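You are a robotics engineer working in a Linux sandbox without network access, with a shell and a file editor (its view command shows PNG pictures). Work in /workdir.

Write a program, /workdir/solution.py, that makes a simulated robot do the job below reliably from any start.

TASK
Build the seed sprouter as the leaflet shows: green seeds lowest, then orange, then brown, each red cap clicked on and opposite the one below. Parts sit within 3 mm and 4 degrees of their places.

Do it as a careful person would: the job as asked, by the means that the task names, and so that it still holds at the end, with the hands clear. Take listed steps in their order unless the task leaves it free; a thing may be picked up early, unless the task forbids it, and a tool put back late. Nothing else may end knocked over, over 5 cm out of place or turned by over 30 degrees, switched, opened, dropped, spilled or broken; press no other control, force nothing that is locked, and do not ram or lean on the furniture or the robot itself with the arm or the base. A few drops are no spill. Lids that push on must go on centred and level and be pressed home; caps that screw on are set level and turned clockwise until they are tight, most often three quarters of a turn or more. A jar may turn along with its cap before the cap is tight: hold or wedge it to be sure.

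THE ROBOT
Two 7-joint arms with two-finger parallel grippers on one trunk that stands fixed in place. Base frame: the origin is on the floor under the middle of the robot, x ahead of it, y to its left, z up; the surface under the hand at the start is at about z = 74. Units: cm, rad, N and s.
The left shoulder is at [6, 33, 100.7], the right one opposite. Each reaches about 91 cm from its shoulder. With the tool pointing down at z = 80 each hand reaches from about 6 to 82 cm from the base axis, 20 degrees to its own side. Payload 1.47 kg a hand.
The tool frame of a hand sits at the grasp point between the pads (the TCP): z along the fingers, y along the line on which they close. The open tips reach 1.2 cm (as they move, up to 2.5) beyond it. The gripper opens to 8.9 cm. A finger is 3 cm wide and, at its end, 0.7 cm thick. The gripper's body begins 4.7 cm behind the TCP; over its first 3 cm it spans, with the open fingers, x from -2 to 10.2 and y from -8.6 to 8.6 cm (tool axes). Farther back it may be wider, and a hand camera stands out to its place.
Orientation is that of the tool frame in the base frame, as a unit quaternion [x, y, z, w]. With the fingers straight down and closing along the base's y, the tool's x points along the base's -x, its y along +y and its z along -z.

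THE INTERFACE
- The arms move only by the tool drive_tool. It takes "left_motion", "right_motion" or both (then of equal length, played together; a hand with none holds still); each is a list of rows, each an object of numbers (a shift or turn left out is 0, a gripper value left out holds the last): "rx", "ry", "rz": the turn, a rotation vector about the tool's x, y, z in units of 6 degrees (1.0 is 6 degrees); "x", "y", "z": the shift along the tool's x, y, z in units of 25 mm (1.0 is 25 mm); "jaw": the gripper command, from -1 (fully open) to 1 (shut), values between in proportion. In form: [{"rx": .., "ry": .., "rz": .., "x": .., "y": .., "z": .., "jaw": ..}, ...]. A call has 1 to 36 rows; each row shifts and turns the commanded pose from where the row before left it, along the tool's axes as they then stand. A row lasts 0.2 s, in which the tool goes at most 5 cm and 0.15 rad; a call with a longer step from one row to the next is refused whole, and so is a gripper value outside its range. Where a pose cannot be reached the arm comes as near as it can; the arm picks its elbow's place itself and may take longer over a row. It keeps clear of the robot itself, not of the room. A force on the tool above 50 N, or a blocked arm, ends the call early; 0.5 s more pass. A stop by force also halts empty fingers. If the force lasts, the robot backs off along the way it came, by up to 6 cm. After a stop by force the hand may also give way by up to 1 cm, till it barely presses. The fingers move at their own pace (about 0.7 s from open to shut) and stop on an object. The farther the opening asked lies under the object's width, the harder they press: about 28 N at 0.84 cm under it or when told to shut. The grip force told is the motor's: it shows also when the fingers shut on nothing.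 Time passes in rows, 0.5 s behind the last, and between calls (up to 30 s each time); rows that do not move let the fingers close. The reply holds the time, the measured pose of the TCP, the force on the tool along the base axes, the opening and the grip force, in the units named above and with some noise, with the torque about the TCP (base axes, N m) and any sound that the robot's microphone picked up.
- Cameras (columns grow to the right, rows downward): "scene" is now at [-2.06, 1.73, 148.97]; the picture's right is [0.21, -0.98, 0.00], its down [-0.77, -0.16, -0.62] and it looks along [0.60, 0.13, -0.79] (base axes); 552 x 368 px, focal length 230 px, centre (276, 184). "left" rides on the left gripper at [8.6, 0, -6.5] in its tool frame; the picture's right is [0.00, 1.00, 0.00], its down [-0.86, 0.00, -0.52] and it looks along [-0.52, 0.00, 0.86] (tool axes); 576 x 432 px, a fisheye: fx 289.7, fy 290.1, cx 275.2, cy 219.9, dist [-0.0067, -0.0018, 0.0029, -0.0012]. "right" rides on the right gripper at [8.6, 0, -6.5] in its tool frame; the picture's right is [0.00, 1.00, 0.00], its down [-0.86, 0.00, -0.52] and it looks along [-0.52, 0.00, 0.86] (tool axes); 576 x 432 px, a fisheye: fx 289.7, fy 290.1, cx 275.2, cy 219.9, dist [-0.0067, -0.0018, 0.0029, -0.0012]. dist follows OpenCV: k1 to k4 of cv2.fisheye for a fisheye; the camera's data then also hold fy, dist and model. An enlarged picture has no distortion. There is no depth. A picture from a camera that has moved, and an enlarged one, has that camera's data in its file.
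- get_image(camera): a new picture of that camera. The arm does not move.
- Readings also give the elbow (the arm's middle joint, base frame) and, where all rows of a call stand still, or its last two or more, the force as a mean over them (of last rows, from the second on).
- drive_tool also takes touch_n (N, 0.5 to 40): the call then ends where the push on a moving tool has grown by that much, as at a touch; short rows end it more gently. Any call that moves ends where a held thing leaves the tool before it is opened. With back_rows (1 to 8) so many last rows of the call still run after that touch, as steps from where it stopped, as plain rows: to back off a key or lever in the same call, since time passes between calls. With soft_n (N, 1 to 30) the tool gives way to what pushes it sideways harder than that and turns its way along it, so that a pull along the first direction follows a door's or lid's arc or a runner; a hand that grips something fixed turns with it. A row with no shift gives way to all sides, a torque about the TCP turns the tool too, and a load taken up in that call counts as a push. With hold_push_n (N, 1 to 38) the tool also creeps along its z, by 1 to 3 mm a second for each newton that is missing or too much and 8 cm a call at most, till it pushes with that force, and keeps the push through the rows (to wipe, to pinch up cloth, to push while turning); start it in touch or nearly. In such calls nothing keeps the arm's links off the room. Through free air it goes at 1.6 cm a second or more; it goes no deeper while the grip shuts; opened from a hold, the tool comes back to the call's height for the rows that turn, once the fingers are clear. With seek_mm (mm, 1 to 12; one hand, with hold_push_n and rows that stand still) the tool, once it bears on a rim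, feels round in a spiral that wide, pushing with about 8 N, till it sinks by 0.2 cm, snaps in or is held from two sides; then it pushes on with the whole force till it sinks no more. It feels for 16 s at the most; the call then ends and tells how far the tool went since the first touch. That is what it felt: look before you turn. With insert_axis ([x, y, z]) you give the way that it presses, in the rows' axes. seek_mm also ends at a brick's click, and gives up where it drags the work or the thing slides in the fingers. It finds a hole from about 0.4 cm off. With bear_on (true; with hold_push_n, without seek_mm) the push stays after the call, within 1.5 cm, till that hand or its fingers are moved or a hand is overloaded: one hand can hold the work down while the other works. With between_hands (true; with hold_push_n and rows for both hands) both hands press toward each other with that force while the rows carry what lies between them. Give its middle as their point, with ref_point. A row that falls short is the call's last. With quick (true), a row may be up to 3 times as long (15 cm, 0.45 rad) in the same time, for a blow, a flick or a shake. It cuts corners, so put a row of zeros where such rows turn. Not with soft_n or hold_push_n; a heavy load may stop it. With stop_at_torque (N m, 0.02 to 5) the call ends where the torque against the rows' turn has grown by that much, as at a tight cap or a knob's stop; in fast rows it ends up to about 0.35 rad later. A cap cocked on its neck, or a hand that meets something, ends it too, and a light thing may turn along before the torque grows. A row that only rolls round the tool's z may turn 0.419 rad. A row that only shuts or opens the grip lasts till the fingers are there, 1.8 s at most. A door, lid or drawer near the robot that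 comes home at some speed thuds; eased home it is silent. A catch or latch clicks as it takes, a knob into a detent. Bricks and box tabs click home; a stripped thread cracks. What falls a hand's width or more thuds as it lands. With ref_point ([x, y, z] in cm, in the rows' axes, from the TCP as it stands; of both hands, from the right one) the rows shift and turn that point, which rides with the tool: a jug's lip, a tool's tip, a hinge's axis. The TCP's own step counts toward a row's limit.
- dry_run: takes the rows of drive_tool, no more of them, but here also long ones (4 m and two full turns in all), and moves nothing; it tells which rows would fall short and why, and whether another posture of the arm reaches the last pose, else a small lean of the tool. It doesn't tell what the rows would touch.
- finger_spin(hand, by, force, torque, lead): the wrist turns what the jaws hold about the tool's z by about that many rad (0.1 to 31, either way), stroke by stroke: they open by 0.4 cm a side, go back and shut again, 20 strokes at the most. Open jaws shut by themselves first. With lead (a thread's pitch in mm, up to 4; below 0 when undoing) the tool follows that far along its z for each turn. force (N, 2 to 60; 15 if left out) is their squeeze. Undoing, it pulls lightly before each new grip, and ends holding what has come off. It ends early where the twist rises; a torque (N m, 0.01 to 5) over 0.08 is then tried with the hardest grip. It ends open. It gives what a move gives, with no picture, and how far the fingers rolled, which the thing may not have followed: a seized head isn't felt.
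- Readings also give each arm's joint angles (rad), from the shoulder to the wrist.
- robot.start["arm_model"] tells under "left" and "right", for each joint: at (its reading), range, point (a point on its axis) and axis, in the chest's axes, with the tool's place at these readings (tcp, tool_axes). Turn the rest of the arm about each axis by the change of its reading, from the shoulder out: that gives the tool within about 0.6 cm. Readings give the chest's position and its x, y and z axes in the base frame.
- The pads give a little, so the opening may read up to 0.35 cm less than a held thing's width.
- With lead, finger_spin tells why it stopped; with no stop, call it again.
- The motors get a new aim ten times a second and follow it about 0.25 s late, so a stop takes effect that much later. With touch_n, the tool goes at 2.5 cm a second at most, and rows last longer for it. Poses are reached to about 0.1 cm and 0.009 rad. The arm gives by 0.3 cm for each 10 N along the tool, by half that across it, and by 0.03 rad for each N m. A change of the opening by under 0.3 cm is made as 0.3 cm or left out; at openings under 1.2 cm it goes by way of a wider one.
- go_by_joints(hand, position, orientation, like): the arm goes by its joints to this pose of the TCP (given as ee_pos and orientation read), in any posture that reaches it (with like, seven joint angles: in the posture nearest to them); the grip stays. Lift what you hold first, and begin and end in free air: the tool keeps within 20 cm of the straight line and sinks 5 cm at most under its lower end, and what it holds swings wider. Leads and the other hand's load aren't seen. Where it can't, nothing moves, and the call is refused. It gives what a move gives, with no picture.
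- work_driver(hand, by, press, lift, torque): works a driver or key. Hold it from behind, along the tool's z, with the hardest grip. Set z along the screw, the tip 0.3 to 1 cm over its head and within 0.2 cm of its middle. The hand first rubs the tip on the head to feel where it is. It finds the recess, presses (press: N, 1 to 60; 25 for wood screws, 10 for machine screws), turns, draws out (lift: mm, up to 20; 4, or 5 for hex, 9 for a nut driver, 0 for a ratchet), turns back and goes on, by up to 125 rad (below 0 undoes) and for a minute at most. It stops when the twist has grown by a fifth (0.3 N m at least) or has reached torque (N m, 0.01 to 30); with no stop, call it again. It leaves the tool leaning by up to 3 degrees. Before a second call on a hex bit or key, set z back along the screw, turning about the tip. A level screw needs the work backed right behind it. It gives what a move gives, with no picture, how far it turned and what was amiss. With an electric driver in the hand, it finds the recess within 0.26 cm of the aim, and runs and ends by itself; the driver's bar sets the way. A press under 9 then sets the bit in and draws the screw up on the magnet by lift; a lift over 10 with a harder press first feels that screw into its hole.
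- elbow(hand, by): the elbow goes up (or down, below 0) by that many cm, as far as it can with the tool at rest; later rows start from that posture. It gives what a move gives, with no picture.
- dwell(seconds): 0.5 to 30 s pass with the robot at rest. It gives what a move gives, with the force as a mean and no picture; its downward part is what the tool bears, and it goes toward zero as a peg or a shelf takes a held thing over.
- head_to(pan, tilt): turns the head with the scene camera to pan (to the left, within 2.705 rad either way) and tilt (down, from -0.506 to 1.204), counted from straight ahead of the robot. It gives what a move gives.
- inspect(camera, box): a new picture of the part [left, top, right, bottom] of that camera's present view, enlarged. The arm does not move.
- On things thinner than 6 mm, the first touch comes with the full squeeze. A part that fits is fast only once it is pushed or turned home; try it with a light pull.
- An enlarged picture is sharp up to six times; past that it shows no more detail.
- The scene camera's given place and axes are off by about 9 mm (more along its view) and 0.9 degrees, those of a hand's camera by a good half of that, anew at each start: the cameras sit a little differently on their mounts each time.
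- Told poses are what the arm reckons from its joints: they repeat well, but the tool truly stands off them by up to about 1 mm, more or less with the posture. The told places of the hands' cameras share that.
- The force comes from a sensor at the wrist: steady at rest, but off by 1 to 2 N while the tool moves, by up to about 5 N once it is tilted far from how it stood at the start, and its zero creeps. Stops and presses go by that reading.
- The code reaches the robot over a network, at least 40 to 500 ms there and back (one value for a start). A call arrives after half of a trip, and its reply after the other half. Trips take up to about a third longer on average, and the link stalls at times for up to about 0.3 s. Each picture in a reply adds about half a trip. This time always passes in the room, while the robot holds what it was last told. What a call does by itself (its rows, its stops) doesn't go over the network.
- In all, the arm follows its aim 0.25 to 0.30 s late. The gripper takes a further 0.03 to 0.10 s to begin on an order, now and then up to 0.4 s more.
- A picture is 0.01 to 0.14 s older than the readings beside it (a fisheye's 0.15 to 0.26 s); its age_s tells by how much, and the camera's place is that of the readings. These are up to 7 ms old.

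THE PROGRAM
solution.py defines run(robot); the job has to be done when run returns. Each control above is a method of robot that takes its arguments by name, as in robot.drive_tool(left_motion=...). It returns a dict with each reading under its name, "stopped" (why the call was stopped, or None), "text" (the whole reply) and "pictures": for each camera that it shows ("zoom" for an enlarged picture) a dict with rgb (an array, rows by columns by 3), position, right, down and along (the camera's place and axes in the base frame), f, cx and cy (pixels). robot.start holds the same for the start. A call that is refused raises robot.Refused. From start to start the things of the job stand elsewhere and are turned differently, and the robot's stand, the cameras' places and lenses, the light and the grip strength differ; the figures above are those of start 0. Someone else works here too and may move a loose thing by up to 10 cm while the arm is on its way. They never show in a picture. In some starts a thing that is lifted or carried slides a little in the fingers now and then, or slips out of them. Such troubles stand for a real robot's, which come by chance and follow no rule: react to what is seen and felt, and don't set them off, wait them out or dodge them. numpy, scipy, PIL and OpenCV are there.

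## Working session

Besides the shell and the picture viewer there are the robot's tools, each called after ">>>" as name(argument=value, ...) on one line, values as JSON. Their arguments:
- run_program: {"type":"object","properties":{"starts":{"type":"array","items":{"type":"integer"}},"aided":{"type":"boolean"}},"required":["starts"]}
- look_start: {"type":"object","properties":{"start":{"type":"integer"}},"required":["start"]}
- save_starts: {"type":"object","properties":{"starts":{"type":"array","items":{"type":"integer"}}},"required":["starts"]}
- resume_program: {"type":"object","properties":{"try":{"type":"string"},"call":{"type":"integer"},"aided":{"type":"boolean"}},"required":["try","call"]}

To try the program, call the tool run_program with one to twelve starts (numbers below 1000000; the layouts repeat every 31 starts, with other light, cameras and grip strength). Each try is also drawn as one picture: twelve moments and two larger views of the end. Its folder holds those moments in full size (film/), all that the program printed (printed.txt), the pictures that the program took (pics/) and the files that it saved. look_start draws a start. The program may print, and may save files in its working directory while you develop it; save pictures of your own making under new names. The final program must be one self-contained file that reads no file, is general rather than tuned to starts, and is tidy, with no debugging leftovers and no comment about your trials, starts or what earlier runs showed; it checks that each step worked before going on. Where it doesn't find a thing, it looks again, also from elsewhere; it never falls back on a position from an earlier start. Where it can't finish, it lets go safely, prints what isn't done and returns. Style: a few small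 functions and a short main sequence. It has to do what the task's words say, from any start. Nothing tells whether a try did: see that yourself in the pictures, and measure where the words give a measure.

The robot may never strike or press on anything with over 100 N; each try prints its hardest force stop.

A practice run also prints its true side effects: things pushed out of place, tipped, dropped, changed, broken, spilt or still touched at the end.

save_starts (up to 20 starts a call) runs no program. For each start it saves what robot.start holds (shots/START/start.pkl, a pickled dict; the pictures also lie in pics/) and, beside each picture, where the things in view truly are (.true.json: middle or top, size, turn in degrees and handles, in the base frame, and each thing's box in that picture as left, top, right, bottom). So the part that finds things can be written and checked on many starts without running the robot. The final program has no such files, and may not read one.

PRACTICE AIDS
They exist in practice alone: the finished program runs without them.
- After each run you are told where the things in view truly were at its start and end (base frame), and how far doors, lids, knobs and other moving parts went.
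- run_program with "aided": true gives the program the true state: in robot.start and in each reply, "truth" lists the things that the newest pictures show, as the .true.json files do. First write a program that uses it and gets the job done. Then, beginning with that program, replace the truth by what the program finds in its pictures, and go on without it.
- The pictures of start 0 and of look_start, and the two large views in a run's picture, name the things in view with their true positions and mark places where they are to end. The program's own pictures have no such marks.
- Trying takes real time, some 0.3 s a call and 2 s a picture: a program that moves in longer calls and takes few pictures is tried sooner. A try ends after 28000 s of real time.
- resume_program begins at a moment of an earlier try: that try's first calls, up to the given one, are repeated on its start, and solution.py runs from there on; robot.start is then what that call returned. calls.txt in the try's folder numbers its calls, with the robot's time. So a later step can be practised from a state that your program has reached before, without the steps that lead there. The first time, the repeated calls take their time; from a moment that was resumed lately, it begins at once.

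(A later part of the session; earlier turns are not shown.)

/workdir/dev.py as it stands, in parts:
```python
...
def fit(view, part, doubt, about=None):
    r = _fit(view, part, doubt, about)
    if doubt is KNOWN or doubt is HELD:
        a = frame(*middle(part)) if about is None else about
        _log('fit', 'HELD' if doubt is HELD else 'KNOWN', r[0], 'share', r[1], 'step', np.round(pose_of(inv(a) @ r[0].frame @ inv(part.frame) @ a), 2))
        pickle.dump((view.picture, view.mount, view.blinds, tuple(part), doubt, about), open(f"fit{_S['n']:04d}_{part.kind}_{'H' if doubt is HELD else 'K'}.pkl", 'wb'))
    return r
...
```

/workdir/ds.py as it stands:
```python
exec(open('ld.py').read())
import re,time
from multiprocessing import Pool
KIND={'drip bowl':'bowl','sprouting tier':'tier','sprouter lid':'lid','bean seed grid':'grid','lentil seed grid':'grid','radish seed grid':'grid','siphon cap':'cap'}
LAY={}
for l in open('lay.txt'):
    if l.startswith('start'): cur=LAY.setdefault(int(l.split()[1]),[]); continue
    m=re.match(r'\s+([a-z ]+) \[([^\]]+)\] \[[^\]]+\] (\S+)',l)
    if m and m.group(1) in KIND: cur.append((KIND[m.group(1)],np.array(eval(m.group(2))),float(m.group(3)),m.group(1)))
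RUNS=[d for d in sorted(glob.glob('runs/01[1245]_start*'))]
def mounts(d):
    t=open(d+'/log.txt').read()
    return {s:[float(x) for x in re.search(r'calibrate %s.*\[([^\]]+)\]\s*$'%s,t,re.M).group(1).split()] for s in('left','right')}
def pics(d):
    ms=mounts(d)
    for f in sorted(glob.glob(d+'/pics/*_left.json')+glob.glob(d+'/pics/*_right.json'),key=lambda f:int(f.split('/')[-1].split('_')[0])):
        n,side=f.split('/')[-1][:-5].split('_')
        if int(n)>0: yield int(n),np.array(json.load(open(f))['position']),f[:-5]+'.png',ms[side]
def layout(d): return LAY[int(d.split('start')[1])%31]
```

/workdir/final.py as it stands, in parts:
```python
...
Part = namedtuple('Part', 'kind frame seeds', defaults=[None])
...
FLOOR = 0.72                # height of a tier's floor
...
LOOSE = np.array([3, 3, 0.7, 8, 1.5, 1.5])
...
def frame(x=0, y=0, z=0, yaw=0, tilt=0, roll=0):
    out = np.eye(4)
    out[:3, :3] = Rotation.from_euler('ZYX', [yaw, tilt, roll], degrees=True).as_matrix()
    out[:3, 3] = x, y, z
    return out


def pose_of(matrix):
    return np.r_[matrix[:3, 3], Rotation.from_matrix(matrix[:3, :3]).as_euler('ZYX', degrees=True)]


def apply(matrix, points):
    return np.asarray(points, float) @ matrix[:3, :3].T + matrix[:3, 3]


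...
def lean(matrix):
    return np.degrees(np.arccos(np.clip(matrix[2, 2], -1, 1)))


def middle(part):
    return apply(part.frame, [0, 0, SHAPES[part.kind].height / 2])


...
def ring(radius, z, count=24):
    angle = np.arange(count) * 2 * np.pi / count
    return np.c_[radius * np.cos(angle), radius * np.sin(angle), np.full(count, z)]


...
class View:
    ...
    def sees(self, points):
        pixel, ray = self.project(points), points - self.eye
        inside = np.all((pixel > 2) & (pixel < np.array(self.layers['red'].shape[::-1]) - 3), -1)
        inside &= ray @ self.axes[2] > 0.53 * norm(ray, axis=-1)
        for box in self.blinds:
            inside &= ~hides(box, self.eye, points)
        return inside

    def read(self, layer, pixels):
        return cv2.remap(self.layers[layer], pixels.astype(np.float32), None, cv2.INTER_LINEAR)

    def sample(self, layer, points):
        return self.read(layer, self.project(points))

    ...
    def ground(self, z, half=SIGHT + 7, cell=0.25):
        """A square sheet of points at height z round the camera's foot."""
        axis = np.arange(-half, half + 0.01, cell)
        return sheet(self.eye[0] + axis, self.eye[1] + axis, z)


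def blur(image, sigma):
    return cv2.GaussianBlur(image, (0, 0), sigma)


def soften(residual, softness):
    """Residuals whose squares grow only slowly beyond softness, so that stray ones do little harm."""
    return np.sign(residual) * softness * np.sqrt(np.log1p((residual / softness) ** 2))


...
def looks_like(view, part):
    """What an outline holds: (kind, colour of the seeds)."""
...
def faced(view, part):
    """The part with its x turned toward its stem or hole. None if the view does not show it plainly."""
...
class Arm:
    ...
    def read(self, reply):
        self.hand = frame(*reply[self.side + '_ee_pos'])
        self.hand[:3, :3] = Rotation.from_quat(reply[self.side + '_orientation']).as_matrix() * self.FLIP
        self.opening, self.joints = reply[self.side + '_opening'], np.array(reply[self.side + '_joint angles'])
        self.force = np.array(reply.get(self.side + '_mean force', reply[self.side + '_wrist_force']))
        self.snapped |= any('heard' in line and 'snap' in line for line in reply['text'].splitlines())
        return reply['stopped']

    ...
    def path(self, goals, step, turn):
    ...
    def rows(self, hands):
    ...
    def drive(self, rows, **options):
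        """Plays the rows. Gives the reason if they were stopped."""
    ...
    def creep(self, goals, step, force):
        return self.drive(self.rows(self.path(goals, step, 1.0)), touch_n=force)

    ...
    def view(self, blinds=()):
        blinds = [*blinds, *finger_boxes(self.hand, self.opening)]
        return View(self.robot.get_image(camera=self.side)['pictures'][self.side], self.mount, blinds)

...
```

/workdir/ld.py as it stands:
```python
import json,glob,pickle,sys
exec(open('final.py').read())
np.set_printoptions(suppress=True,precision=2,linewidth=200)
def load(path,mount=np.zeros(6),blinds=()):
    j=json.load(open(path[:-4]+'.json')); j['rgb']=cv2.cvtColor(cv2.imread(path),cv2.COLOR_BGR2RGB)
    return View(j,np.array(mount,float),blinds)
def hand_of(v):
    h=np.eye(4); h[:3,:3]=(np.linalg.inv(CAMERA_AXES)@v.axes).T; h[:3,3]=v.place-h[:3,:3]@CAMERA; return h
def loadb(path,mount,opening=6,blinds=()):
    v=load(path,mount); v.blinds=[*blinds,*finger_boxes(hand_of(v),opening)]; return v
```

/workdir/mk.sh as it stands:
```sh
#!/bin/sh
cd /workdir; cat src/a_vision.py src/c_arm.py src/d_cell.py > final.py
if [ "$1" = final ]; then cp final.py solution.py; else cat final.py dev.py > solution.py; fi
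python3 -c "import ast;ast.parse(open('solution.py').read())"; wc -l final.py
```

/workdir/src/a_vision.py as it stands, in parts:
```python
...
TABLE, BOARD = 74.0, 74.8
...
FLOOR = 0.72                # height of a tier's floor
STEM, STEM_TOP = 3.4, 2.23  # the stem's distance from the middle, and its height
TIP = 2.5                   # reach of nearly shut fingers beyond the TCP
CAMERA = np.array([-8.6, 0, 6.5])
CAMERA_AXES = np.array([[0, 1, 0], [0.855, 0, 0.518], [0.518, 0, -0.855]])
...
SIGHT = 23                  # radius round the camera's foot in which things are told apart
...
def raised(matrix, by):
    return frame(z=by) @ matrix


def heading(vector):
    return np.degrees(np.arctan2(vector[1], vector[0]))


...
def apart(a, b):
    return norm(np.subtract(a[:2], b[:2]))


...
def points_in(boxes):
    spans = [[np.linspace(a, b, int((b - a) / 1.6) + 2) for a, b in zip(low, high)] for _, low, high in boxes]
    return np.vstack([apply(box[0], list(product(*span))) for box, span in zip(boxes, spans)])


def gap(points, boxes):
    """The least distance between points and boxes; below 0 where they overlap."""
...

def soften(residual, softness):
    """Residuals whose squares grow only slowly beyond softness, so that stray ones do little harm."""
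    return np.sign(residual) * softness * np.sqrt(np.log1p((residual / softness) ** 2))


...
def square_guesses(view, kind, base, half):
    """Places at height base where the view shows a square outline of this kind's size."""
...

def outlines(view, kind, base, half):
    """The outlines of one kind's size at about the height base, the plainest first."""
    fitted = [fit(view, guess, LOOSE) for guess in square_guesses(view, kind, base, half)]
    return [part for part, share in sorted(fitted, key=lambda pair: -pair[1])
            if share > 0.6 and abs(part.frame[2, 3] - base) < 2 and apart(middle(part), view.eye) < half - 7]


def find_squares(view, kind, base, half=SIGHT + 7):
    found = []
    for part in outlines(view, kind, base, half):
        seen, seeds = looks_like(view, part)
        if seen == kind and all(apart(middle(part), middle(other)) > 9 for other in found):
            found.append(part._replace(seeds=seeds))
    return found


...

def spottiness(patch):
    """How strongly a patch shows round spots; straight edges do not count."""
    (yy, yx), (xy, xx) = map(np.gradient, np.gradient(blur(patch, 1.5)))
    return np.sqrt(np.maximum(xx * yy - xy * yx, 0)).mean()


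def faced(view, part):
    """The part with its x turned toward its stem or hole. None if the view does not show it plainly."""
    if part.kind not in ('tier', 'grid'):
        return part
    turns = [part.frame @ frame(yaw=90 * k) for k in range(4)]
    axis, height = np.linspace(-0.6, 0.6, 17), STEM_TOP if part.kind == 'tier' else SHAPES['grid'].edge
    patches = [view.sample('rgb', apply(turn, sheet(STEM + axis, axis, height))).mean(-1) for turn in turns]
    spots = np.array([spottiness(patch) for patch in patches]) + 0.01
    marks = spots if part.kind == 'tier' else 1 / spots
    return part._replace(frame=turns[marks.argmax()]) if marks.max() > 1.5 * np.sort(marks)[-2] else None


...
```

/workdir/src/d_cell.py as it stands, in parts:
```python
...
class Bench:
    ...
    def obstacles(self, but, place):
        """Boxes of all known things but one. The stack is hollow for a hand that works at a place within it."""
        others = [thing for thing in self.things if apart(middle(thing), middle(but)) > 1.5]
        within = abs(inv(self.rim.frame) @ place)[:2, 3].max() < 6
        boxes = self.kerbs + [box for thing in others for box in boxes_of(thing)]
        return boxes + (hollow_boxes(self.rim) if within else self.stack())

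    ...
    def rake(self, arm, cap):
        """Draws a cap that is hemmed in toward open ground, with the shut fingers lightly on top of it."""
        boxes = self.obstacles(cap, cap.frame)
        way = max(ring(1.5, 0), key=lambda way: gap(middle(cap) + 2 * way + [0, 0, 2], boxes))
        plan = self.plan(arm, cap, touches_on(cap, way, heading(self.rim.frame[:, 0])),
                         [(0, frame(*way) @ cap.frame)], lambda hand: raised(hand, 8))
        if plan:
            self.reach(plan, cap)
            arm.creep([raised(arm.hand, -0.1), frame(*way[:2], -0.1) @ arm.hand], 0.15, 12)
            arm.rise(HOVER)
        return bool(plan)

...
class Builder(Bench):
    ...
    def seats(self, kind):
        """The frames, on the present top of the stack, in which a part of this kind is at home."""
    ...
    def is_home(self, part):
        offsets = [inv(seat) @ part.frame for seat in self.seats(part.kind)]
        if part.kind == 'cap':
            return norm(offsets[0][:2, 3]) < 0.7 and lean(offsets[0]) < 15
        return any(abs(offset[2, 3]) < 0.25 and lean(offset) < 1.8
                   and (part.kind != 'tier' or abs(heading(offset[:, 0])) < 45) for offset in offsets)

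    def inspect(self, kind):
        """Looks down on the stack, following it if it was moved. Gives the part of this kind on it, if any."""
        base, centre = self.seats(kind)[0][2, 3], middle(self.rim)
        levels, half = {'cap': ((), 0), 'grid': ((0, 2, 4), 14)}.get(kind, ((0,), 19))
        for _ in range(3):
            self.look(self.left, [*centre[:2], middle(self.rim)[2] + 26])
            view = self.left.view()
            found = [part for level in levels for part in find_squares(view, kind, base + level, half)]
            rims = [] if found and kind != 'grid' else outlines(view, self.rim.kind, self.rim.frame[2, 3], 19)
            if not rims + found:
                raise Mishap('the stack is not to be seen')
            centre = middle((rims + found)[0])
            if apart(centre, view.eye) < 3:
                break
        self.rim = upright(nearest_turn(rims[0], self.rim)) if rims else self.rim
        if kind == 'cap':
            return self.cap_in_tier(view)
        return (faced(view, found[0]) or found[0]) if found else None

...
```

View /workdir/a.png

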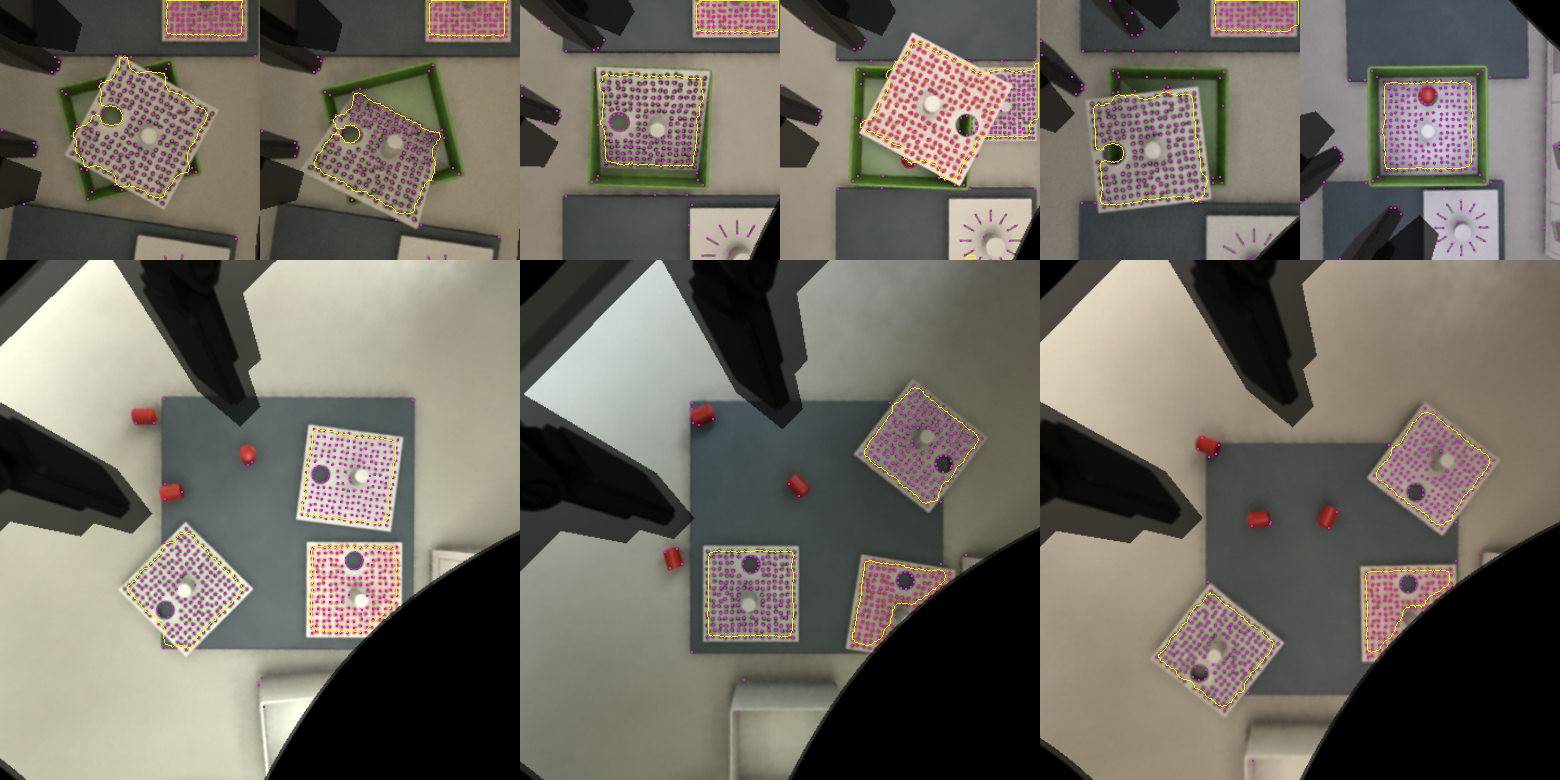

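```bash
cd /workdir && cat > sf.py <<'EOF'
def curvatures(patch, sigma):
    """The least and greatest curvature at each pixel. In a round spot they are alike, on an edge one is 0."""
    (yy, yx), (_, xx) = map(np.gradient, np.gradient(blur(patch, sigma)))
    spread = np.hypot((xx - yy) / 2, yx)
    return (xx + yy) / 2 - spread, (xx + yy) / 2 + spread

def disc(size):
    return cv2.getStructuringElement(cv2.MORPH_ELLIPSE, (size, size))

FIELD=4.95
def grid_within(eye, border, start):
    """The grid, near the frame start, whose field of seeds is seen to end at the points of border."""
    def errors(step):
        local_eye, *local = apply(inv(start @ frame(*step)), [eye, *border])
        rays = local - local_eye
        hits = local_eye[:2] + rays[:, :2] * ((0.45 - local_eye[2]) / rays[:, 2:])
        return np.r_[soften((abs(hits).max(1) - FIELD) / 0.2, 1), step / [9, 9, 3, 45, 15, 15]]
    fits = [least_squares(errors, [0, 0, 0, 0, *tilt], x_scale=LOOSE) for tilt in ring(20, 0, 4)[:, :2]]
    best = min(fits, key=lambda result: result.cost)
    return Part('grid', start @ frame(*best.x)), best.cost/len(border)

def grid_guesses(view, base, half):
    """Grids in any pose, even askew on something, placed by the outline of their seeds."""
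    points = view.ground(base + 0.45, half, 0.125)
    seen = view.sees(points).astype(np.uint8)
    dimples = curvatures(np.log(view.sample('white', points) + 20), 1.2)[0]
    seeds = seen * (dimples > 0.012) * (dimples == cv2.dilate(dimples, disc(5)))
    field = cv2.morphologyEx(cv2.morphologyEx(seeds, cv2.MORPH_CLOSE, disc(13)), cv2.MORPH_OPEN, disc(9))
    clear = cv2.erode(seen, disc(17))
    for contour in cv2.findContours(field, cv2.RETR_EXTERNAL, cv2.CHAIN_APPROX_NONE)[0]:
        (column, row), _, yaw = cv2.minAreaRect(contour)
        border = [points[i, j] for j, i in contour[::4, 0] if clear[i, j]]
        if cv2.contourArea(contour) > 40 * 64 and len(border) > 30:
            yield grid_within(view.eye, border, frame(*points[int(row), int(column), :2], base, yaw))
EOF
cat > g4.py <<'EOF'
exec(open('ds.py').read()); exec(open('sf.py').read())
S=pickle.load(open('gi.pkl','rb'))
def work(a):
    d,(n,f,m,rim,t)=a
    v=loadb(f,m); out=[]; t0=time.time()
    for g,c in grid_guesses(v,rim[2,3]+FLOOR,14):
        p,share=fit(v,g,LOOSE)
        s=f'c{c:.2f} lean {lean(g.frame):.0f}/{lean(p.frame):.1f} sh {share:.2f} d{np.round(middle(p)-middle(g),1)} {looks_like(v,p)} {faced(v,p) is not None}'
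        if t: s+=f' err{np.round(middle(p)-t[0],1)} tt{t[2]:.0f}'
        out.append(s)
    return f'{d[5:]} {n} '+' || '.join(out)
if __name__=='__main__':
    jobs=[]
    for d in S:
        last=None
        for x in S[d]:
            key=None if x[4] is None else tuple(np.round(x[4][0],0))
            if ('017' in d and (key!=last or key is None)) or ('017' not in d and x[4] is not None and len(jobs)<8): jobs.append((d,x))
            last=key
    t=time.time(); print('\n'.join(Pool(2).map(work,jobs))); print(time.time()-t)
EOF
python3 g4.py | cut -c1-170
```

```text
015_start10 187 c0.31 lean 2/0.7 sh 1.00 d[ 0.  -0.1  0.4] ('grid', 'green') True err[-0.   0.1 -0. ] tt0
015_start10 343 c0.30 lean 4/1.3 sh 1.00 d[-0.1  0.1  0.1] ('grid', 'orange') True err[-0.  0. -0.] tt0
015_start10 544 c0.29 lean 3/0.9 sh 1.00 d[-0.1 -0.1  0.3] ('grid', 'brown') True err[-0.1  0.   0. ] tt0
015_start11 374 c0.32 lean 2/1.0 sh 1.00 d[-0.  -0.1  0.3] ('grid', 'green') True err[ 0.  -0.  -0.2] tt0
015_start11 637 c0.27 lean 1/0.5 sh 1.00 d[0.  0.  0.3] ('grid', 'orange') True err[ 0.1  0.2 -0.1] tt0
015_start11 826 c0.30 lean 1/0.1 sh 1.00 d[-0.  -0.1  0.4] ('grid', 'brown') True err[-0.1 -0.  -0.2] tt0
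015_start12 220 c0.34 lean 6/2.5 sh 1.00 d[ 0.  -0.1  0.3] ('grid', 'green') True err[-0. -0. -0.] tt0
015_start12 345 c0.31 lean 4/1.6 sh 1.00 d[-0.1  0.1  0.1] ('grid', 'orange') True err[-0.  -0.1 -0.1] tt0
017_start14 349 c0.67 lean 18/16.1 sh 0.58 d[ 0.  -0.1 -0.1] ('grid', 'green') True err[ 0.8 -0.   0.9] tt0
017_start14 357 c0.95 lean 4/1.2 sh 1.00 d[-0.1 -0.1  0.2] ('grid', 'green') True err[ 0.1  0.  -0. ] tt0
017_start14 405 c0.27 lean 2/0.6 sh 1.00 d[ 0.   0.  -0.1] ('grid', 'green') True err[ 0.1 -0.1 -0. ] tt0
017_start14 434 c0.42 lean 1/0.4 sh 1.00 d[-0.  -0.1  0.2] ('grid', 'green') True err[ 0.1  0.1 -0.1] tt0
017_start14 461 c0.42 lean 7/2.3 sh 0.97 d[-0.2 -0.   0.1] ('grid', 'green') True err[ 0.2  0.  -0. ] tt0
017_start14 483 c0.35 lean 3/1.0 sh 1.00 d[-0.1  0.   0.3] ('grid', 'green') True err[ 0.1  0.  -0.1] tt0
017_start14 513 c0.47 lean 36/41.1 sh 0.78 d[-0.1  0.1  0.4] ('grid', 'green') True
017_start14 570 c0.50 lean 38/41.4 sh 0.75 d[-0.1  0.1  0.3] ('grid', 'green') True
017_start14 629 c1.02 lean 37/40.9 sh 0.79 d[-0.1  0.1  0.2] ('grid', 'green') True
017_start14 685 c0.46 lean 37/40.9 sh 0.74 d[-0.1  0.1  0.3] ('grid', 'green') True
017_start14 741 c0.47 lean 37/40.8 sh 0.79 d[-0.1  0.1  0.3] ('grid', 'green') True err[ 0.1  0.1 -0.1] tt38
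017_start14 753 c0.51 lean 37/41.5 sh 0.83 d[-0.1  0.1  0.4] ('grid', 'green') True
017_start14 810 c0.44 lean 37/41.1 sh 0.77 d[-0.1  0.1  0.3] ('grid', 'green') True
017_start14 866 c0.52 lean 38/41.5 sh 0.76 d[-0.1  0.1  0.3] ('grid', 'green') True
017_start14 925 c0.47 lean 38/41.5 sh 0.84 d[-0.1  0.1  0.3] ('grid', 'green') True
017_start14 981 c0.54 lean 37/41.7 sh 0.83 d[-0.1  0.1  0.4] ('grid', 'green') True
017_start14 1037 c0.93 lean 38/41.6 sh 0.74 d[-0.1  0.1  0.3] ('grid', 'green') True
017_start37 451 c0.38 lean 21/20.6 sh 1.00 d[-0.1 -0.1  0.2] ('grid', 'green') True
017_start37 507 c0.32 lean 21/20.9 sh 1.00 d[-0.  -0.1  0.3] ('grid', 'green') True err[ 0. -0. -0.] tt21
017_start37 519 c0.17 lean 24/21.1 sh 1.00 d[ 0.1 -0.1 -0.2] ('grid', 'green') True
017_start37 575 c0.33 lean 19/20.6 sh 1.00 d[-0.1  0.   0.5] ('grid', 'green') True err[ 0.  0. -0.] tt21
017_start37 594 c0.18 lean 27/21.3 sh 1.00 d[ 0.2 -0.2 -0.6] ('grid', 'green') True err[-0. -0.  0.] tt21
017_start37 618 c0.38 lean 15/16.0 sh 0.95 d[-0.   0.1  0.3] ('grid', 'green') True
017_start37 674 c0.43 lean 16/17.9 sh 0.74 d[-0.   0.6 -0.3] ('grid', 'green') True err[0.5 0.1 0.5] tt17
017_start37 681 c0.43 lean 10/14.5 sh 0.81 d[-0.   0.4 -0.1] ('grid', 'green') True
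017_start37 737 c0.33 lean 18/15.9 sh 0.92 d[ 0.  -0.   0.3] ('grid', 'green') True
017_start37 793 c0.47 lean 13/12.7 sh 0.62 d[ 0.   0.3 -0.3] ('grid', 'green') True err[-0.3 -0.2 -0. ] tt17
017_start37 808 c0.47 lean 4/1.1 sh 1.00 d[-0.1 -0.1 -0.2] ('grid', 'green') True err[ 0.1 -0.  -0. ] tt0
017_start37 829 c0.98 lean 10/3.9 sh 0.94 d[-0.2 -0.  -0.5] ('grid', 'green') True err[0.2 0.  0. ] tt0
017_start37 1246 c0.83 lean 34/34.4 sh 0.45 d[ 0.2 -0.2 -0.6] ('grid', 'orange') False err[ 1.1 -0.4  6. ] tt0
017_start37 1324 c0.23 lean 5/1.4 sh 0.97 d[ 0.1 -0.1 -0.1] ('grid', 'orange') True err[ 0.   0.1 -0. ] tt0 || c0.27 lean 6/7.7 sh 0.75 d[-0.1  0.  -0.1] ('grid', 'green'
017_start39 385 c1.00 lean 4/0.7 sh 1.00 d[-0.  -0.1 -0.1] ('grid', 'green') True err[ 0. -0.  0.] tt0
017_start39 409 c1.04 lean 2/0.3 sh 1.00 d[-0.1 -0.1  0.2] ('grid', 'green') True err[-0.1  0.   0.1] tt0
017_start39 430 c0.99 lean 7/1.2 sh 1.00 d[-0.1 -0.1 -0.3] ('grid', 'green') True err[ 0.  -0.1  0.1] tt0
017_start39 440 c1.00 lean 2/0.4 sh 1.00 d[-0.1 -0.1  0.1] ('grid', 'green') True err[-0.  0.  0.] tt0
017_start39 465 c0.90 lean 3/0.4 sh 1.00 d[-0.1  0.   0. ] ('grid', 'green') True err[ 0.  0. -0.] tt0
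017_start39 472 c1.02 lean 2/0.4 sh 1.00 d[-0.1 -0.   0. ] ('grid', 'green') True err[-0.  0.  0.] tt0
017_start39 493 c0.90 lean 1/0.5 sh 1.00 d[-0.  -0.   0.4] ('grid', 'green') True err[-0.1  0.  -0. ] tt0
017_start39 599 c0.44 lean 2/0.6 sh 0.97 d[-0.   0.   0.4] ('grid', 'green') True err[-0. -0.  0.] tt0
017_start41 566 c0.57 lean 4/0.9 sh 1.00 d[0.  0.  0.3] ('grid', 'green') True err[ 0.  -0.1 -0. ] tt0
017_start41 696 c0.99 lean 3/1.0 sh 1.00 d[0.  0.  0.3] ('grid', 'green') True err[ 0.  -0.1 -0. ] tt0
5.7081310749053955
```

```bash
cd /workdir && grep -v -e press -e ' low ' runs/017_start14/log.txt | awk '$1>=160 && $1<=200' | cut -c1-230; for d in runs/017_*; do grep -c 'rake = True' $d/log.txt; grep 'hook' $d/log.txt | grep -v 'hook None' | cut -c1-150 | head -5; done
```

```text
 162   < scan (44, 4) = (left, view) gg52,-7 c44,-35 c56,-25 gb69,-27 go69,-9 l65,29 t47,41 t67,44
 162   < plan = None
 162   < plan = None
 162   < plan = None
 163    < plan = left grip[ -3.    0.7   1.3  89.9  38.1 -90.2] goal[  55.8    5.5   79.4 -147.6   89.8  174.6]
 166    fit KNOWN cap(55.46 5.65 79.08 | 37.0 90.2 0.0) err[-0.04  0.15 -0.42] -1.0 tt88 share 0.78 step [-0.02  0.18 -0.34 -0.84  0.01 -0.  ]
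 169    < feel [ 55.1   6.3  82.1 165.   -0.    0. ] = 0.65 off [ 0.03 -0.07] F [ 0.2 -0.1  0.4]
 170    hook None off [0.08 0.14 0.23] F [-0.5  1.2  4.2]
 171   < rake = True
 171  < restage = True
 175  < inspect = cap(55.55 5.47 79.43 | -146.3 90.4 0.0) err[-0.05 -0.13 -0.07] -0.3 tt90
 175  < plan = None
 178   < scan (44, 4) = (left, view) gg52,-7 c44,-35 c56,-25 gb69,-27 go69,-9 l65,29 t47,41 t67,44
 178   < plan = None
 178   < plan = None
 178   < plan = None
 179    < plan = left grip[ -3.   -1.1   1.5 -90.2 -42.1  90.5] goal[  57.8    6.9   79.4   49.4   89.6 -164.4]
 182    fit KNOWN cap(55.46 5.55 79.10 | -146.5 90.3 0.0) err[-0.14 -0.05 -0.4 ] -0.5 tt90 share 0.83 step [-0.09  0.08 -0.33 -0.2   0.02 -0.01]
 185    < feel [ 54.6   6.3  82.1 165.7  -0.    0. ] = 0.71 off [0.06 0.01] F [ 0.4 -0.3  0. ]
 186    ~ drive_tool stopped in row 10 (left hand): the force on the tool passed its limit at 50 N (the readings are from after the stop); the commanded pose is now the measured one
 186    hook stopped in row 10 (left hand): the force on the tool passed  off [-0.51 -0.2   0.1 ] F [0.3 0.  0.6]
 187   < rake = True
 187  < restage = True
 191  < inspect = cap(55.63 5.50 79.42 | -149.1 90.2 0.0) err[-0.07 -0.1  -0.08] -0.1 tt90
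 191  < plan = None
 194   < scan (44, 4) = (left, view) gg52,-7 c44,-35 c56,-25 gb69,-27 go69,-9 l65,29 t47,41 t67,44
 194   < plan = None
 194   < plan = None
 194   < plan = None
 195    < plan = left grip[ -3.   -1.1   1.5 -90.1 -45.   90.3] goal[  58.     6.9   79.4   58.    89.8 -152.8]
 198    fit KNOWN cap(55.48 5.64 79.09 | -149.4 90.2 0.0) err[-0.22  0.04 -0.41] -0.4 tt90 share 0.86 step [-0.15  0.14 -0.33 -0.23  0.02 -0.01]
6
 186    hook stopped in row 10 (left hand): the force on the tool passed  off [-0.51 -0.2   0.1 ] F [0.3 0.  0.6]
13
 887   hook stopped in row 31 (left hand): the force on the tool changed off [-0.22  0.36  0.63] F [-1.2  0.3  2.8]
 901   hook stopped in row 27 (left hand): the force on the tool changed off [-0.56  0.63  0.56] F [-1.4 -0.1  3.3]
5
 155    hook stopped in row 5 (left hand): the force on the tool changed  off [0.91 0.93 0.09] F [-0.3 -0.5  2.4]
0
 770   hook stopped in row 17 (left hand): the force on the tool changed off [ 0.4  -0.07  1.92] F [-1.9  1.3 12.6]
 778   hook stopped in row 5 (left hand): the force on the tool changed  off [0.19 0.01 2.66] F [-1.1  1.5  4.3]
 786   hook stopped in row 5 (left hand): the force on the tool changed  off [ 0.14 -0.01  2.64] F [-1.4  0.5  8.3]
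 794   hook stopped in row 14 (left hand): the force on the tool changed off [ 0.03 -0.18  1.87] F [-3.1  0.5  8.5]
 802   hook stopped in row 9 (left hand): the force on the tool changed  off [0.18 0.01 2.47] F [-0.7  1.5  7.1]
```

```bash
cd /workdir && python3 - <<'EOF'
import re
p='src/a_vision.py'; s=open(p).read()
s=s.replace("""STEM, STEM_TOP = 3.4, 2.23  # the stem's distance from the middle, and its height
""","""STEM, STEM_TOP = 3.4, 2.23  # the stem's distance from the middle, and its height
FIELD, SEEDS = 5.0, 0.45    # distance of a grid's outer seeds from its middle, and their height
""")
s=s.replace("""    spans = [[np.linspace(a, b, int((b - a) / 1.6) + 2) for a, b in zip(low, high)] for _, low, high in boxes]
""","""    spans = [[np.linspace(a, b, min(int((b - a) / 0.8) + 2, 9)) for a, b in zip(*box[1:])] for box in boxes]
""")
s=s.replace('''def soften(residual, softness):''','''def disc(size):
    return cv2.getStructuringElement(cv2.MORPH_ELLIPSE, (size, size))


def curvatures(image, sigma):
    """The least and the greatest curvature at each pixel. In a round spot they are alike, on an edge one is 0."""
    (yy, yx), (_, xx) = map(np.gradient, np.gradient(blur(image, sigma)))
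    spread = np.hypot((xx - yy) / 2, yx)
    return (xx + yy) / 2 - spread, (xx + yy) / 2 + spread


def soften(residual, softness):''')
s=s.replace('''def spottiness(patch):
    """How strongly a patch shows round spots; straight edges do not count."""
    (yy, yx), (xy, xx) = map(np.gradient, np.gradient(blur(patch, 1.5)))
    return np.sqrt(np.maximum(xx * yy - xy * yx, 0)).mean()


''','')
s=s.replace("""    spots = np.array([spottiness(patch) for patch in patches]) + 0.01
""","""    spots = np.array([np.sqrt(np.prod(curvatures(patch, 1.5), 0).clip(0)).mean() for patch in patches]) + 0.01
""")
s=s.replace('''def find_squares(view, kind, base, half=SIGHT + 7):
    found = []
    for part in outlines(view, kind, base, half):
''','''def grid_within(eye, border, start):
    """The grid, near the frame start, whose field of seeds is seen from eye to end at the points of border."""
    def errors(step):
        source, *targets = apply(inv(start @ frame(*step)), [eye, *border])
        rays = targets - source
        hits = source[:2] + rays[:, :2] * (SEEDS - source[2]) / rays[:, 2:]
        return np.r_[soften((abs(hits).max(1) - FIELD) / 0.2, 1), step / [9, 9, 3, 45, 15, 15]]
    tilts = [(0, 0), *ring(25, 0, 4)[:, :2]]
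    fits = [least_squares(errors, [0, 0, 0, 0, *tilt], x_scale=LOOSE, max_nfev=30) for tilt in tilts]
    return Part('grid', start @ frame(*min(fits, key=lambda result: result.cost).x))


def propped_grids(view, base, half):
    """Yields the grids that lie on or lean against something. Their fields of seeds show how they lie."""
    points = view.ground(base + SEEDS, half, 0.125)
    dimples = curvatures(np.log(view.sample('white', points) + 20), 1.2)[0]
    seeds = (view.sees(points) & (dimples > 0.012) & (dimples == cv2.dilate(dimples, disc(5)))).astype(np.uint8)
    fields = cv2.morphologyEx(cv2.morphologyEx(seeds, cv2.MORPH_CLOSE, disc(14)), cv2.MORPH_OPEN, disc(9))
    for contour in cv2.findContours(fields, cv2.RETR_EXTERNAL, cv2.CHAIN_APPROX_NONE)[0]:
        (column, row), _, yaw = cv2.minAreaRect(contour)
        centre, border = points[int(row), int(column)], points[tuple(contour[::4, 0, ::-1].T)]
        if cv2.contourArea(contour) / 64 > 45 and view.sees(centre + 1.15 * (border - centre)).mean() > 0.9:
            guess = grid_within(view.eye, border, frame(*centre[:2], base, yaw))
            grid, share = fit(view, guess, LOOSE * [1, 1, 1, 1, 3, 3])
            if share > 0.55 and (grid.frame[2, 3] > base + 1 or lean(grid.frame) > 7):
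                yield grid


def find_squares(view, kind, base, half=SIGHT + 7):
    found = []
    for part in [*(propped_grids(view, base, half) if kind == 'grid' else ()), *outlines(view, kind, base, half)]:
''')
open(p,'w').write(s)

p='src/d_cell.py'; s=open(p).read()
s=s.replace("""        offsets = [inv(seat) @ part.frame for seat in self.seats(part.kind)]
        if part.kind == 'cap':
            return norm(offsets[0][:2, 3]) < 0.7 and lean(offsets[0]) < 15
        return any(abs(offset[2, 3]) < 0.25 and lean(offset) < 1.8
                   and (part.kind != 'tier' or abs(heading(offset[:, 0])) < 45) for offset in offsets)
""","""        offset = inv(self.seats(part.kind)[0]) @ part.frame
        if part.kind == 'cap':
            return norm(offset[:2, 3]) < 0.7 and lean(offset) < 15
        centred = part.kind != 'grid' or norm(offset[:2, 3]) < 0.5
        opposite = not part.kind == self.rim.kind == 'tier' or abs(heading(offset[:, 0])) < 45
        return centred and opposite and abs(offset[2, 3]) < 0.25 and lean(offset) < 1.8
""")
s=s.replace("""        levels, half = {'cap': ((), 0), 'grid': ((0, 2, 4), 14)}.get(kind, ((0,), 19))
""","")
s=s.replace("""            found = [part for level in levels for part in find_squares(view, kind, base + level, half)]
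""","""            found = [] if kind == 'cap' else find_squares(view, kind, base, 15 if kind == 'grid' else 19)
""")
s=s.replace("""        way = max(ring(1.5, 0), key=lambda way: gap(middle(cap) + 2 * way + [0, 0, 2], boxes))
""","""        way = max(ring(1.5, 0), key=lambda way: gap(middle(cap) + way + [0, 0, 0.6], boxes) - abs(way @ axis))
""")
s=s.replace("""        \"\"\"Draws a cap that is hemmed in toward open ground, with the shut fingers lightly on top of it.\"\"\"
        boxes = self.obstacles(cap, cap.frame)
""","""        \"\"\"Rolls or draws a cap that is hemmed in toward open ground, with the shut fingers lightly on top of it.\"\"\"
        boxes, axis = self.obstacles(cap, cap.frame), cap.frame[:3, 2]
""")
s=s.replace("""            arm.creep([raised(arm.hand, -0.1), frame(*way[:2], -0.1) @ arm.hand], 0.15, 12)
""","""            arm.drive(arm.rows(arm.path([frame(*1.4 * way) @ arm.hand], 0.12, 1)), hold_push_n=3, soft_n=6)
""")
open(p,'w').write(s)
EOF
./mk.sh
cat > g5.py <<'EOF'
exec(open('ds.py').read())
S=pickle.load(open('gi.pkl','rb'))
def work(a):
    d,(n,f,m,rim,t)=a
    v=loadb(f,m); out=[]
    ps=find_squares(v,'grid',rim[2,3]+FLOOR,15)
    if not ps: return f'{d[5:]} {n} none' if t else None
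    p=ps[0]
    if t is None: return f'{d[5:]} {n} found lean {lean(p.frame):.0f} z {p.frame[2,3]-rim[2,3]:.1f}'
    e=middle(p)-t[0]
    if abs(e).max()>0.25 or abs(lean(p.frame)-t[2])>1.5: return f'{d[5:]} {n} err{np.round(e,1)} lean {lean(p.frame):.1f}/{t[2]}'
if __name__=='__main__':
    jobs=[(d,x) for d in S for x in S[d]]
    t=time.time(); print('; '.join(filter(None,Pool(2).map(work,jobs)))); print(len(jobs),time.time()-t)
EOF
python3 g5.py
```

```text
1123 final.py
015_start32 170 err[  6.5 -14.9  -4.7] lean 12.5/0.0; 016_start36 210 found lean 22 z -3.5; 016_start36 500 err[ 0.1 -0.   4. ] lean 0.1/0.0; 017_start14 513 found lean 41 z 4.3; 017_start14 570 found lean 42 z 4.3; 017_start14 629 found lean 41 z 4.3; 017_start14 685 found lean 42 z 4.3; 017_start14 741 err[ 0.   0.1 -0.1] lean 41.1/38.0; 017_start14 753 found lean 42 z 4.3; 017_start14 810 found lean 42 z 4.3; 017_start14 866 found lean 42 z 4.3; 017_start14 925 found lean 42 z 4.3; 017_start14 981 found lean 42 z 4.3; 017_start14 1037 found lean 42 z 4.3; 017_start37 451 found lean 21 z 2.7; 017_start37 519 found lean 21 z 2.7; 017_start37 618 found lean 16 z 2.3; 017_start37 681 found lean 16 z 2.3; 017_start37 737 found lean 15 z 2.4; 017_start37 841 err[-0.7 -0.8 -3.4] lean 2.6/8.0; 017_start37 867 err[-2.   1.5 -4.2] lean 1.3/11.0; 017_start37 1246 err[-0.1  1.9  2.5] lean 37.7/0.0; 017_start37 1252 err[ 0.8  0.8 -3.4] lean 0.9/0.0; 017_start37 1265 err[ 1.2 -0.5  6.1] lean 35.1/0.0; 017_start37 1284 err[ 1.4 -0.2  6.5] lean 34.1/0.0; 017_start37 1290 err[ 0.7  0.7 -3.3] lean 1.3/0.0; 017_start37 1297 err[ 1.2  1.3 -5.4] lean 1.2/0.0; 017_start37 1303 err[ 1.3  1.3 -5.4] lean 2.6/0.0; 017_start37 1309 err[-0.1  2.3  3.4] lean 42.9/0.0
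185 78.00590085983276
```

```bash
cd /workdir && cat > g6.py <<'EOF'
exec(open('ds.py').read())
S=pickle.load(open('gi.pkl','rb'))
sel=[('017_start37',841),('017_start37',867),('016_start36',210),('015_start32',170)]
ims=[]
for d,n in sel:
    _,f,m,rim,t=[x for x in S['runs/'+d] if x[0]==n][0]
    view=loadb(f,m); base=rim[2,3]+FLOOR
    points = view.ground(base + SEEDS, 15, 0.125)
    dimples = curvatures(np.log(view.sample('white', points) + 20), 1.2)[0]
    seeds = (view.sees(points) & (dimples > 0.012) & (dimples == cv2.dilate(dimples, disc(5)))).astype(np.uint8)
    fields = cv2.morphologyEx(cv2.morphologyEx(seeds, cv2.MORPH_CLOSE, disc(14)), cv2.MORPH_OPEN, disc(9))
    im=view.sample('rgb',points).astype(np.uint8)[...,::-1].copy(); im[~view.sees(points)]//=3; im[seeds>0]=(255,0,255)
    cs=cv2.findContours(fields, cv2.RETR_EXTERNAL, cv2.CHAIN_APPROX_NONE)[0]
    cv2.drawContours(im,cs,-1,(0,255,255),1); ims.append(cv2.resize(im,(380,380)))
    for contour in cs:
        (column, row), _, yaw = cv2.minAreaRect(contour)
        centre, border = points[int(row), int(column)], points[tuple(contour[::4, 0, ::-1].T)]
        if cv2.contourArea(contour) / 64 > 45:
            guess = grid_within(view.eye, border, frame(*centre[:2], base, yaw))
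            grid, share = fit(view, guess, LOOSE * [1, 1, 1, 1, 3, 3])
            print(n,cv2.contourArea(contour) / 64,view.sees(centre + 1.15 * (border - centre)).mean(),pose_of(guess.frame),pose_of(grid.frame),share,t)
cv2.imwrite('a.png',np.hstack(ims))
EOF
python3 g6.py
```

```text
841 173.1640625 1.0 [ 55.77  25.19  98.6   -0.27  63.05 -63.82] [ 55.63  25.7   98.59  -7.39  61.6  -68.17] 0.2708333333333333 (array([59. , 22. , 83.8]), -115.0, 8.0)
867 159.2890625 1.0 [62.07 21.21 89.87 65.65 46.87 17.63] [62.32 21.81 88.07 66.71 36.75  8.66] 0.4722222222222222 (array([59.3, 22.2, 83.9]), -23.0, 11.0)
210 53.7578125 1.0 [58.91 14.12 74.67 -2.9   5.4  24.75] [58.79 13.87 74.42  0.34 -1.67 21.97] 0.7291666666666666 None
170 93.2890625 1.0 [58.13 27.59 78.14 90.52 -0.19 -0.2 ] [58.09 27.57 78.6  90.75  0.15 -0.23] 1.0 (array([58. , 27.7, 79.9]), 1.0, 0.0)
170 54.234375 1.0 [ 64.87  12.77  73.26  74.97 -12.11  -3.9 ] [ 64.65  13.02  73.97  73.22 -11.89  -3.96] 0.7847222222222222 (array([58. , 27.7, 79.9]), 1.0, 0.0)
```

View /workdir/a.png

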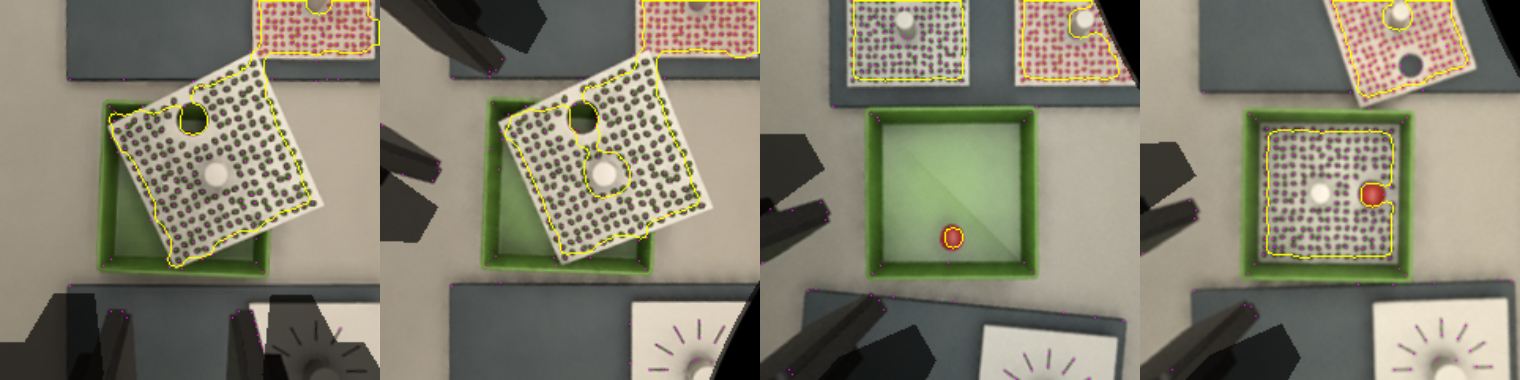

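```bash
cd /workdir && python3 - <<'EOF'
p='src/a_vision.py'; s=open(p).read()
s=s.replace("    points = view.ground(base + SEEDS, half, 0.125)\n","    points = view.ground(base + SEEDS, half - 4, 0.125)\n")
s=s.replace("""        if cv2.contourArea(contour) / 64 > 45 and view.sees(centre + 1.15 * (border - centre)).mean() > 0.9:
""","""        whole = apart(centre, view.eye) < half - 10 and view.sees(centre + 1.15 * (border - centre)).mean() > 0.9
        if whole and cv2.contourArea(contour) / 64 > 45:
""")
s=s.replace("if share > 0.55 and (grid","if share > 0.6 and (grid")
open(p,'w').write(s)
EOF
./mk.sh; python3 g5.py
cat > g7.py <<'EOF'
exec(open('ds.py').read())
def work(d):
    out=[];n=0
    try: P=list(pics(d))
    except Exception: return ''
    for k,pos,f,m in P:
        if pos[2]<100: continue
        v=loadb(f,m); n+=1
        for g in propped_grids(v,BOARD,30):
            out.append(f'{k}:{np.round(middle(g),0).astype(int).tolist()} l{lean(g.frame):.0f}'.replace(' ',''))
    return f'{d[5:]} {n} '+' '.join(out)
if __name__=='__main__':
    t=time.time(); print('\n'.join(Pool(2).map(work,sorted(glob.glob('runs/015*'))))); print(time.time()-t)
EOF
python3 g7.py | cut -c1-700
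```

```text
1124 final.py
016_start36 500 err[ 0.1 -0.   4. ] lean 0.1/0.0; 017_start14 513 found lean 41 z 4.3; 017_start14 570 found lean 42 z 4.3; 017_start14 629 found lean 41 z 4.3; 017_start14 685 found lean 42 z 4.3; 017_start14 741 err[ 0.   0.1 -0.1] lean 41.0/38.0; 017_start14 753 found lean 42 z 4.3; 017_start14 810 found lean 42 z 4.3; 017_start14 866 found lean 42 z 4.3; 017_start14 925 found lean 42 z 4.3; 017_start14 981 found lean 42 z 4.3; 017_start14 1037 found lean 42 z 4.3; 017_start37 451 found lean 21 z 2.7; 017_start37 519 found lean 21 z 2.7; 017_start37 618 found lean 16 z 2.3; 017_start37 681 found lean 16 z 2.3; 017_start37 737 found lean 15 z 2.4; 017_start37 867 err[-2.   1.5 -4.2] lean 1.3/11.0; 017_start37 1290 err[-0.1  0.7  0.2] lean 17.7/0.0; 017_start39 440 err[-4.9  2.5 -4.4] lean 0.4/0.0; 017_start39 446 err[-0.6 -0.8 -5.3] lean 0.5/0.0; 017_start39 452 err[ 1.5 -2.3 -5.4] lean 0.3/0.0; 017_start39 459 err[-0.6 -1.  -5.4] lean 0.5/0.0; 017_start39 465 err[ 0.9 -1.5 -3.4] lean 0.8/0.0; 017_start39 472 err[-4.9  2.5 -4.4] lean 0.6/0.0; 017_start39 478 err[ 0.9 -1.5 -3.4] lean 0.3/0.0
185 71.25782108306885
015_start10 80 103:[49,14,74]l30 124:[71,12,74]l23 129:[49,14,75]l31 222:[57,29,80]l0 389:[57,29,84]l0 395:[58,31,82]l2 599:[57,29,88]l0 614:[57,29,88]l3
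015_start11 100 423:[55,27,80]l0 696:[55,28,84]l0 890:[55,28,88]l0 905:[50,27,74]l62
015_start12 109 9:[71,-2,75]l10 258:[58,13,80]l0 273:[57,13,78]l48 281:[57,13,78]l45 391:[57,13,84]l0 767:[57,13,88]l0
015_start13 49 105:[67,3,74]l16 193:[67,33,78]l15 203:[59,17,80]l0 327:[59,17,84]l0 341:[59,17,83]l41 484:[59,17,88]l0 498:[59,17,86]l49
015_start14 124 108:[51,-7,75]l19 205:[59,8,80]l0 221:[58,8,78]l49 316:[59,8,84]l0
015_start32 48 97:[48,13,75]l12 102:[47,12,76]l33 203:[58,28,80]l0 330:[58,28,84]l0 482:[58,28,88]l1
015_start4 46 215:[64,12,80]l0 370:[64,12,84]l0 385:[61,12,82]l40 469:[64,12,88]l0 483:[64,12,86]l45
015_start8 54 9:[70,-1,74]l10 107:[72,-1,71]l26 215:[58,18,80]l0 372:[58,18,84]l0 527:[58,18,88]l0 541:[58,18,88]l1
015_start9 14 
81.98041224479675
```

```bash
cd /workdir && python3 - <<'EOF'
p='src/a_vision.py'; s=open(p).read()
a=s.index('def outlines('); b=s.index('def grid_within('); c=s.index('def find_squares(')
outl='''def outlines(view, kind, base, half):
    """The outlines of one kind's size at about the height base, the plainest first."""
    fitted = [fit(view, guess, LOOSE) for guess in square_guesses(view, kind, base, half)]
    fitted = [(part, share) for part, share in fitted if abs(part.frame[2, 3] - base) < 2]
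    if kind == 'grid':
        fitted += propped_grids(view, base, half)
    return [part for part, share in sorted(fitted, key=lambda pair: -pair[1])
            if share > 0.6 and apart(middle(part), view.eye) < half - 7]


'''
s=s[:a]+s[b:c]+outl+s[c:]
s=s.replace("    for part in [*(propped_grids(view, base, half) if kind == 'grid' else ()), *outlines(view, kind, base, half)]:\n","    for part in outlines(view, kind, base, half):\n")
s=s.replace("""        whole = apart(centre, view.eye) < half - 10 and view.sees(centre + 1.15 * (border - centre)).mean() > 0.9
        if whole and cv2.contourArea(contour) / 64 > 45:
""","""        if cv2.contourArea(contour) / 64 > 60 and view.sees(centre + 1.15 * (border - centre)).mean() > 0.95:
""")
s=s.replace("""            if share > 0.6 and (grid.frame[2, 3] > base + 1 or lean(grid.frame) > 7):
                yield grid
""","""            if grid.frame[2, 3] > base + max(1 - lean(grid.frame) / 10, 0.5):
                yield grid, share
""")
s=s.replace('''"""Yields the grids that lie on or lean against something. Their fields of seeds show how they lie."""''','''"""Yields fits of the grids that lie on or lean against something. Their fields of seeds show how they lie."""''')
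open(p,'w').write(s)
p='src/d_cell.py'; s=open(p).read()
s=s.replace("centre = middle((rims + found)[0])","centre = middle((found + rims)[0])")
open(p,'w').write(s)
EOF
./mk.sh; python3 g5.py
sed -i 's/for g in propped_grids(v,BOARD,30):/for g,sh in propped_grids(v,BOARD,30):\n            if sh<0.6: continue/; s/l{lean(g.frame):.0f}/l{lean(g.frame):.0f}s{sh:.1f}/' g7.py; python3 g7.py | cut -c1-700
```

```text
1126 final.py
016_start36 500 err[ 0.1 -0.   4. ] lean 0.1/0.0; 017_start14 513 found lean 41 z 4.3; 017_start14 570 found lean 42 z 4.3; 017_start14 629 found lean 41 z 4.3; 017_start14 685 found lean 42 z 4.3; 017_start14 741 err[ 0.   0.1 -0.1] lean 41.0/38.0; 017_start14 753 found lean 42 z 4.3; 017_start14 810 found lean 42 z 4.3; 017_start14 866 found lean 42 z 4.3; 017_start14 925 found lean 42 z 4.3; 017_start14 981 found lean 42 z 4.3; 017_start14 1037 found lean 42 z 4.3; 017_start37 451 found lean 21 z 2.7; 017_start37 519 found lean 21 z 2.7; 017_start37 618 found lean 16 z 2.3; 017_start37 681 found lean 16 z 2.3; 017_start37 737 found lean 15 z 2.4; 017_start37 867 err[-2.   1.5 -4.2] lean 1.3/11.0; 017_start37 1290 err[ 0.7  0.7 -3.3] lean 1.3/0.0; 017_start37 1381 err[ 1.2  1.2 -5.2] lean 1.1/0.0; 017_start37 1411 err[ 1.2  1.2 -5.2] lean 0.6/0.0; 017_start37 1429 err[ 0.8  0.8 -3.4] lean 0.4/0.0; 017_start37 1435 err[ 0.7  0.7 -3.3] lean 0.2/0.0; 017_start39 440 err[-4.9  2.5 -4.4] lean 0.4/0.0; 017_start39 446 err[-0.6 -0.8 -5.3] lean 0.5/0.0; 017_start39 452 err[ 1.5 -2.3 -5.4] lean 0.3/0.0; 017_start39 472 err[-4.9  2.5 -4.4] lean 0.6/0.0; 017_start39 478 err[ 0.9 -1.5 -3.4] lean 0.3/0.0
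185 70.52834153175354
015_start10 80 222:[57,29,80]l0s1.0 389:[57,29,84]l0s1.0 395:[58,31,82]l2s0.9 599:[57,29,88]l0s1.0 614:[57,29,88]l3s1.0
015_start11 100 423:[55,27,80]l0s1.0 696:[55,28,84]l0s1.0 890:[55,28,88]l0s1.0
015_start12 109 258:[58,13,80]l0s1.0 281:[57,13,78]l45s0.7 391:[57,13,84]l0s1.0 767:[57,13,88]l0s1.0
015_start13 49 193:[67,33,78]l15s0.7 203:[59,17,80]l0s1.0 327:[59,17,84]l0s1.0 341:[59,17,83]l41s0.8 484:[59,17,88]l0s1.0 498:[59,17,86]l49s0.7
015_start14 124 205:[59,8,80]l0s1.0 316:[59,8,84]l0s1.0
015_start32 48 203:[58,28,80]l0s1.0 330:[58,28,84]l0s1.0 482:[58,28,88]l1s1.0 486:[66,35,105]l48s0.7
015_start4 46 215:[64,12,80]l0s1.0 370:[64,12,84]l0s1.0 385:[61,12,82]l40s0.6 469:[64,12,88]l0s1.0 483:[64,12,86]l45s0.6
015_start8 54 215:[58,18,80]l0s1.0 372:[58,18,84]l0s1.0 527:[58,18,88]l0s1.0 541:[58,18,88]l1s1.0
015_start9 14 
84.45023036003113
```

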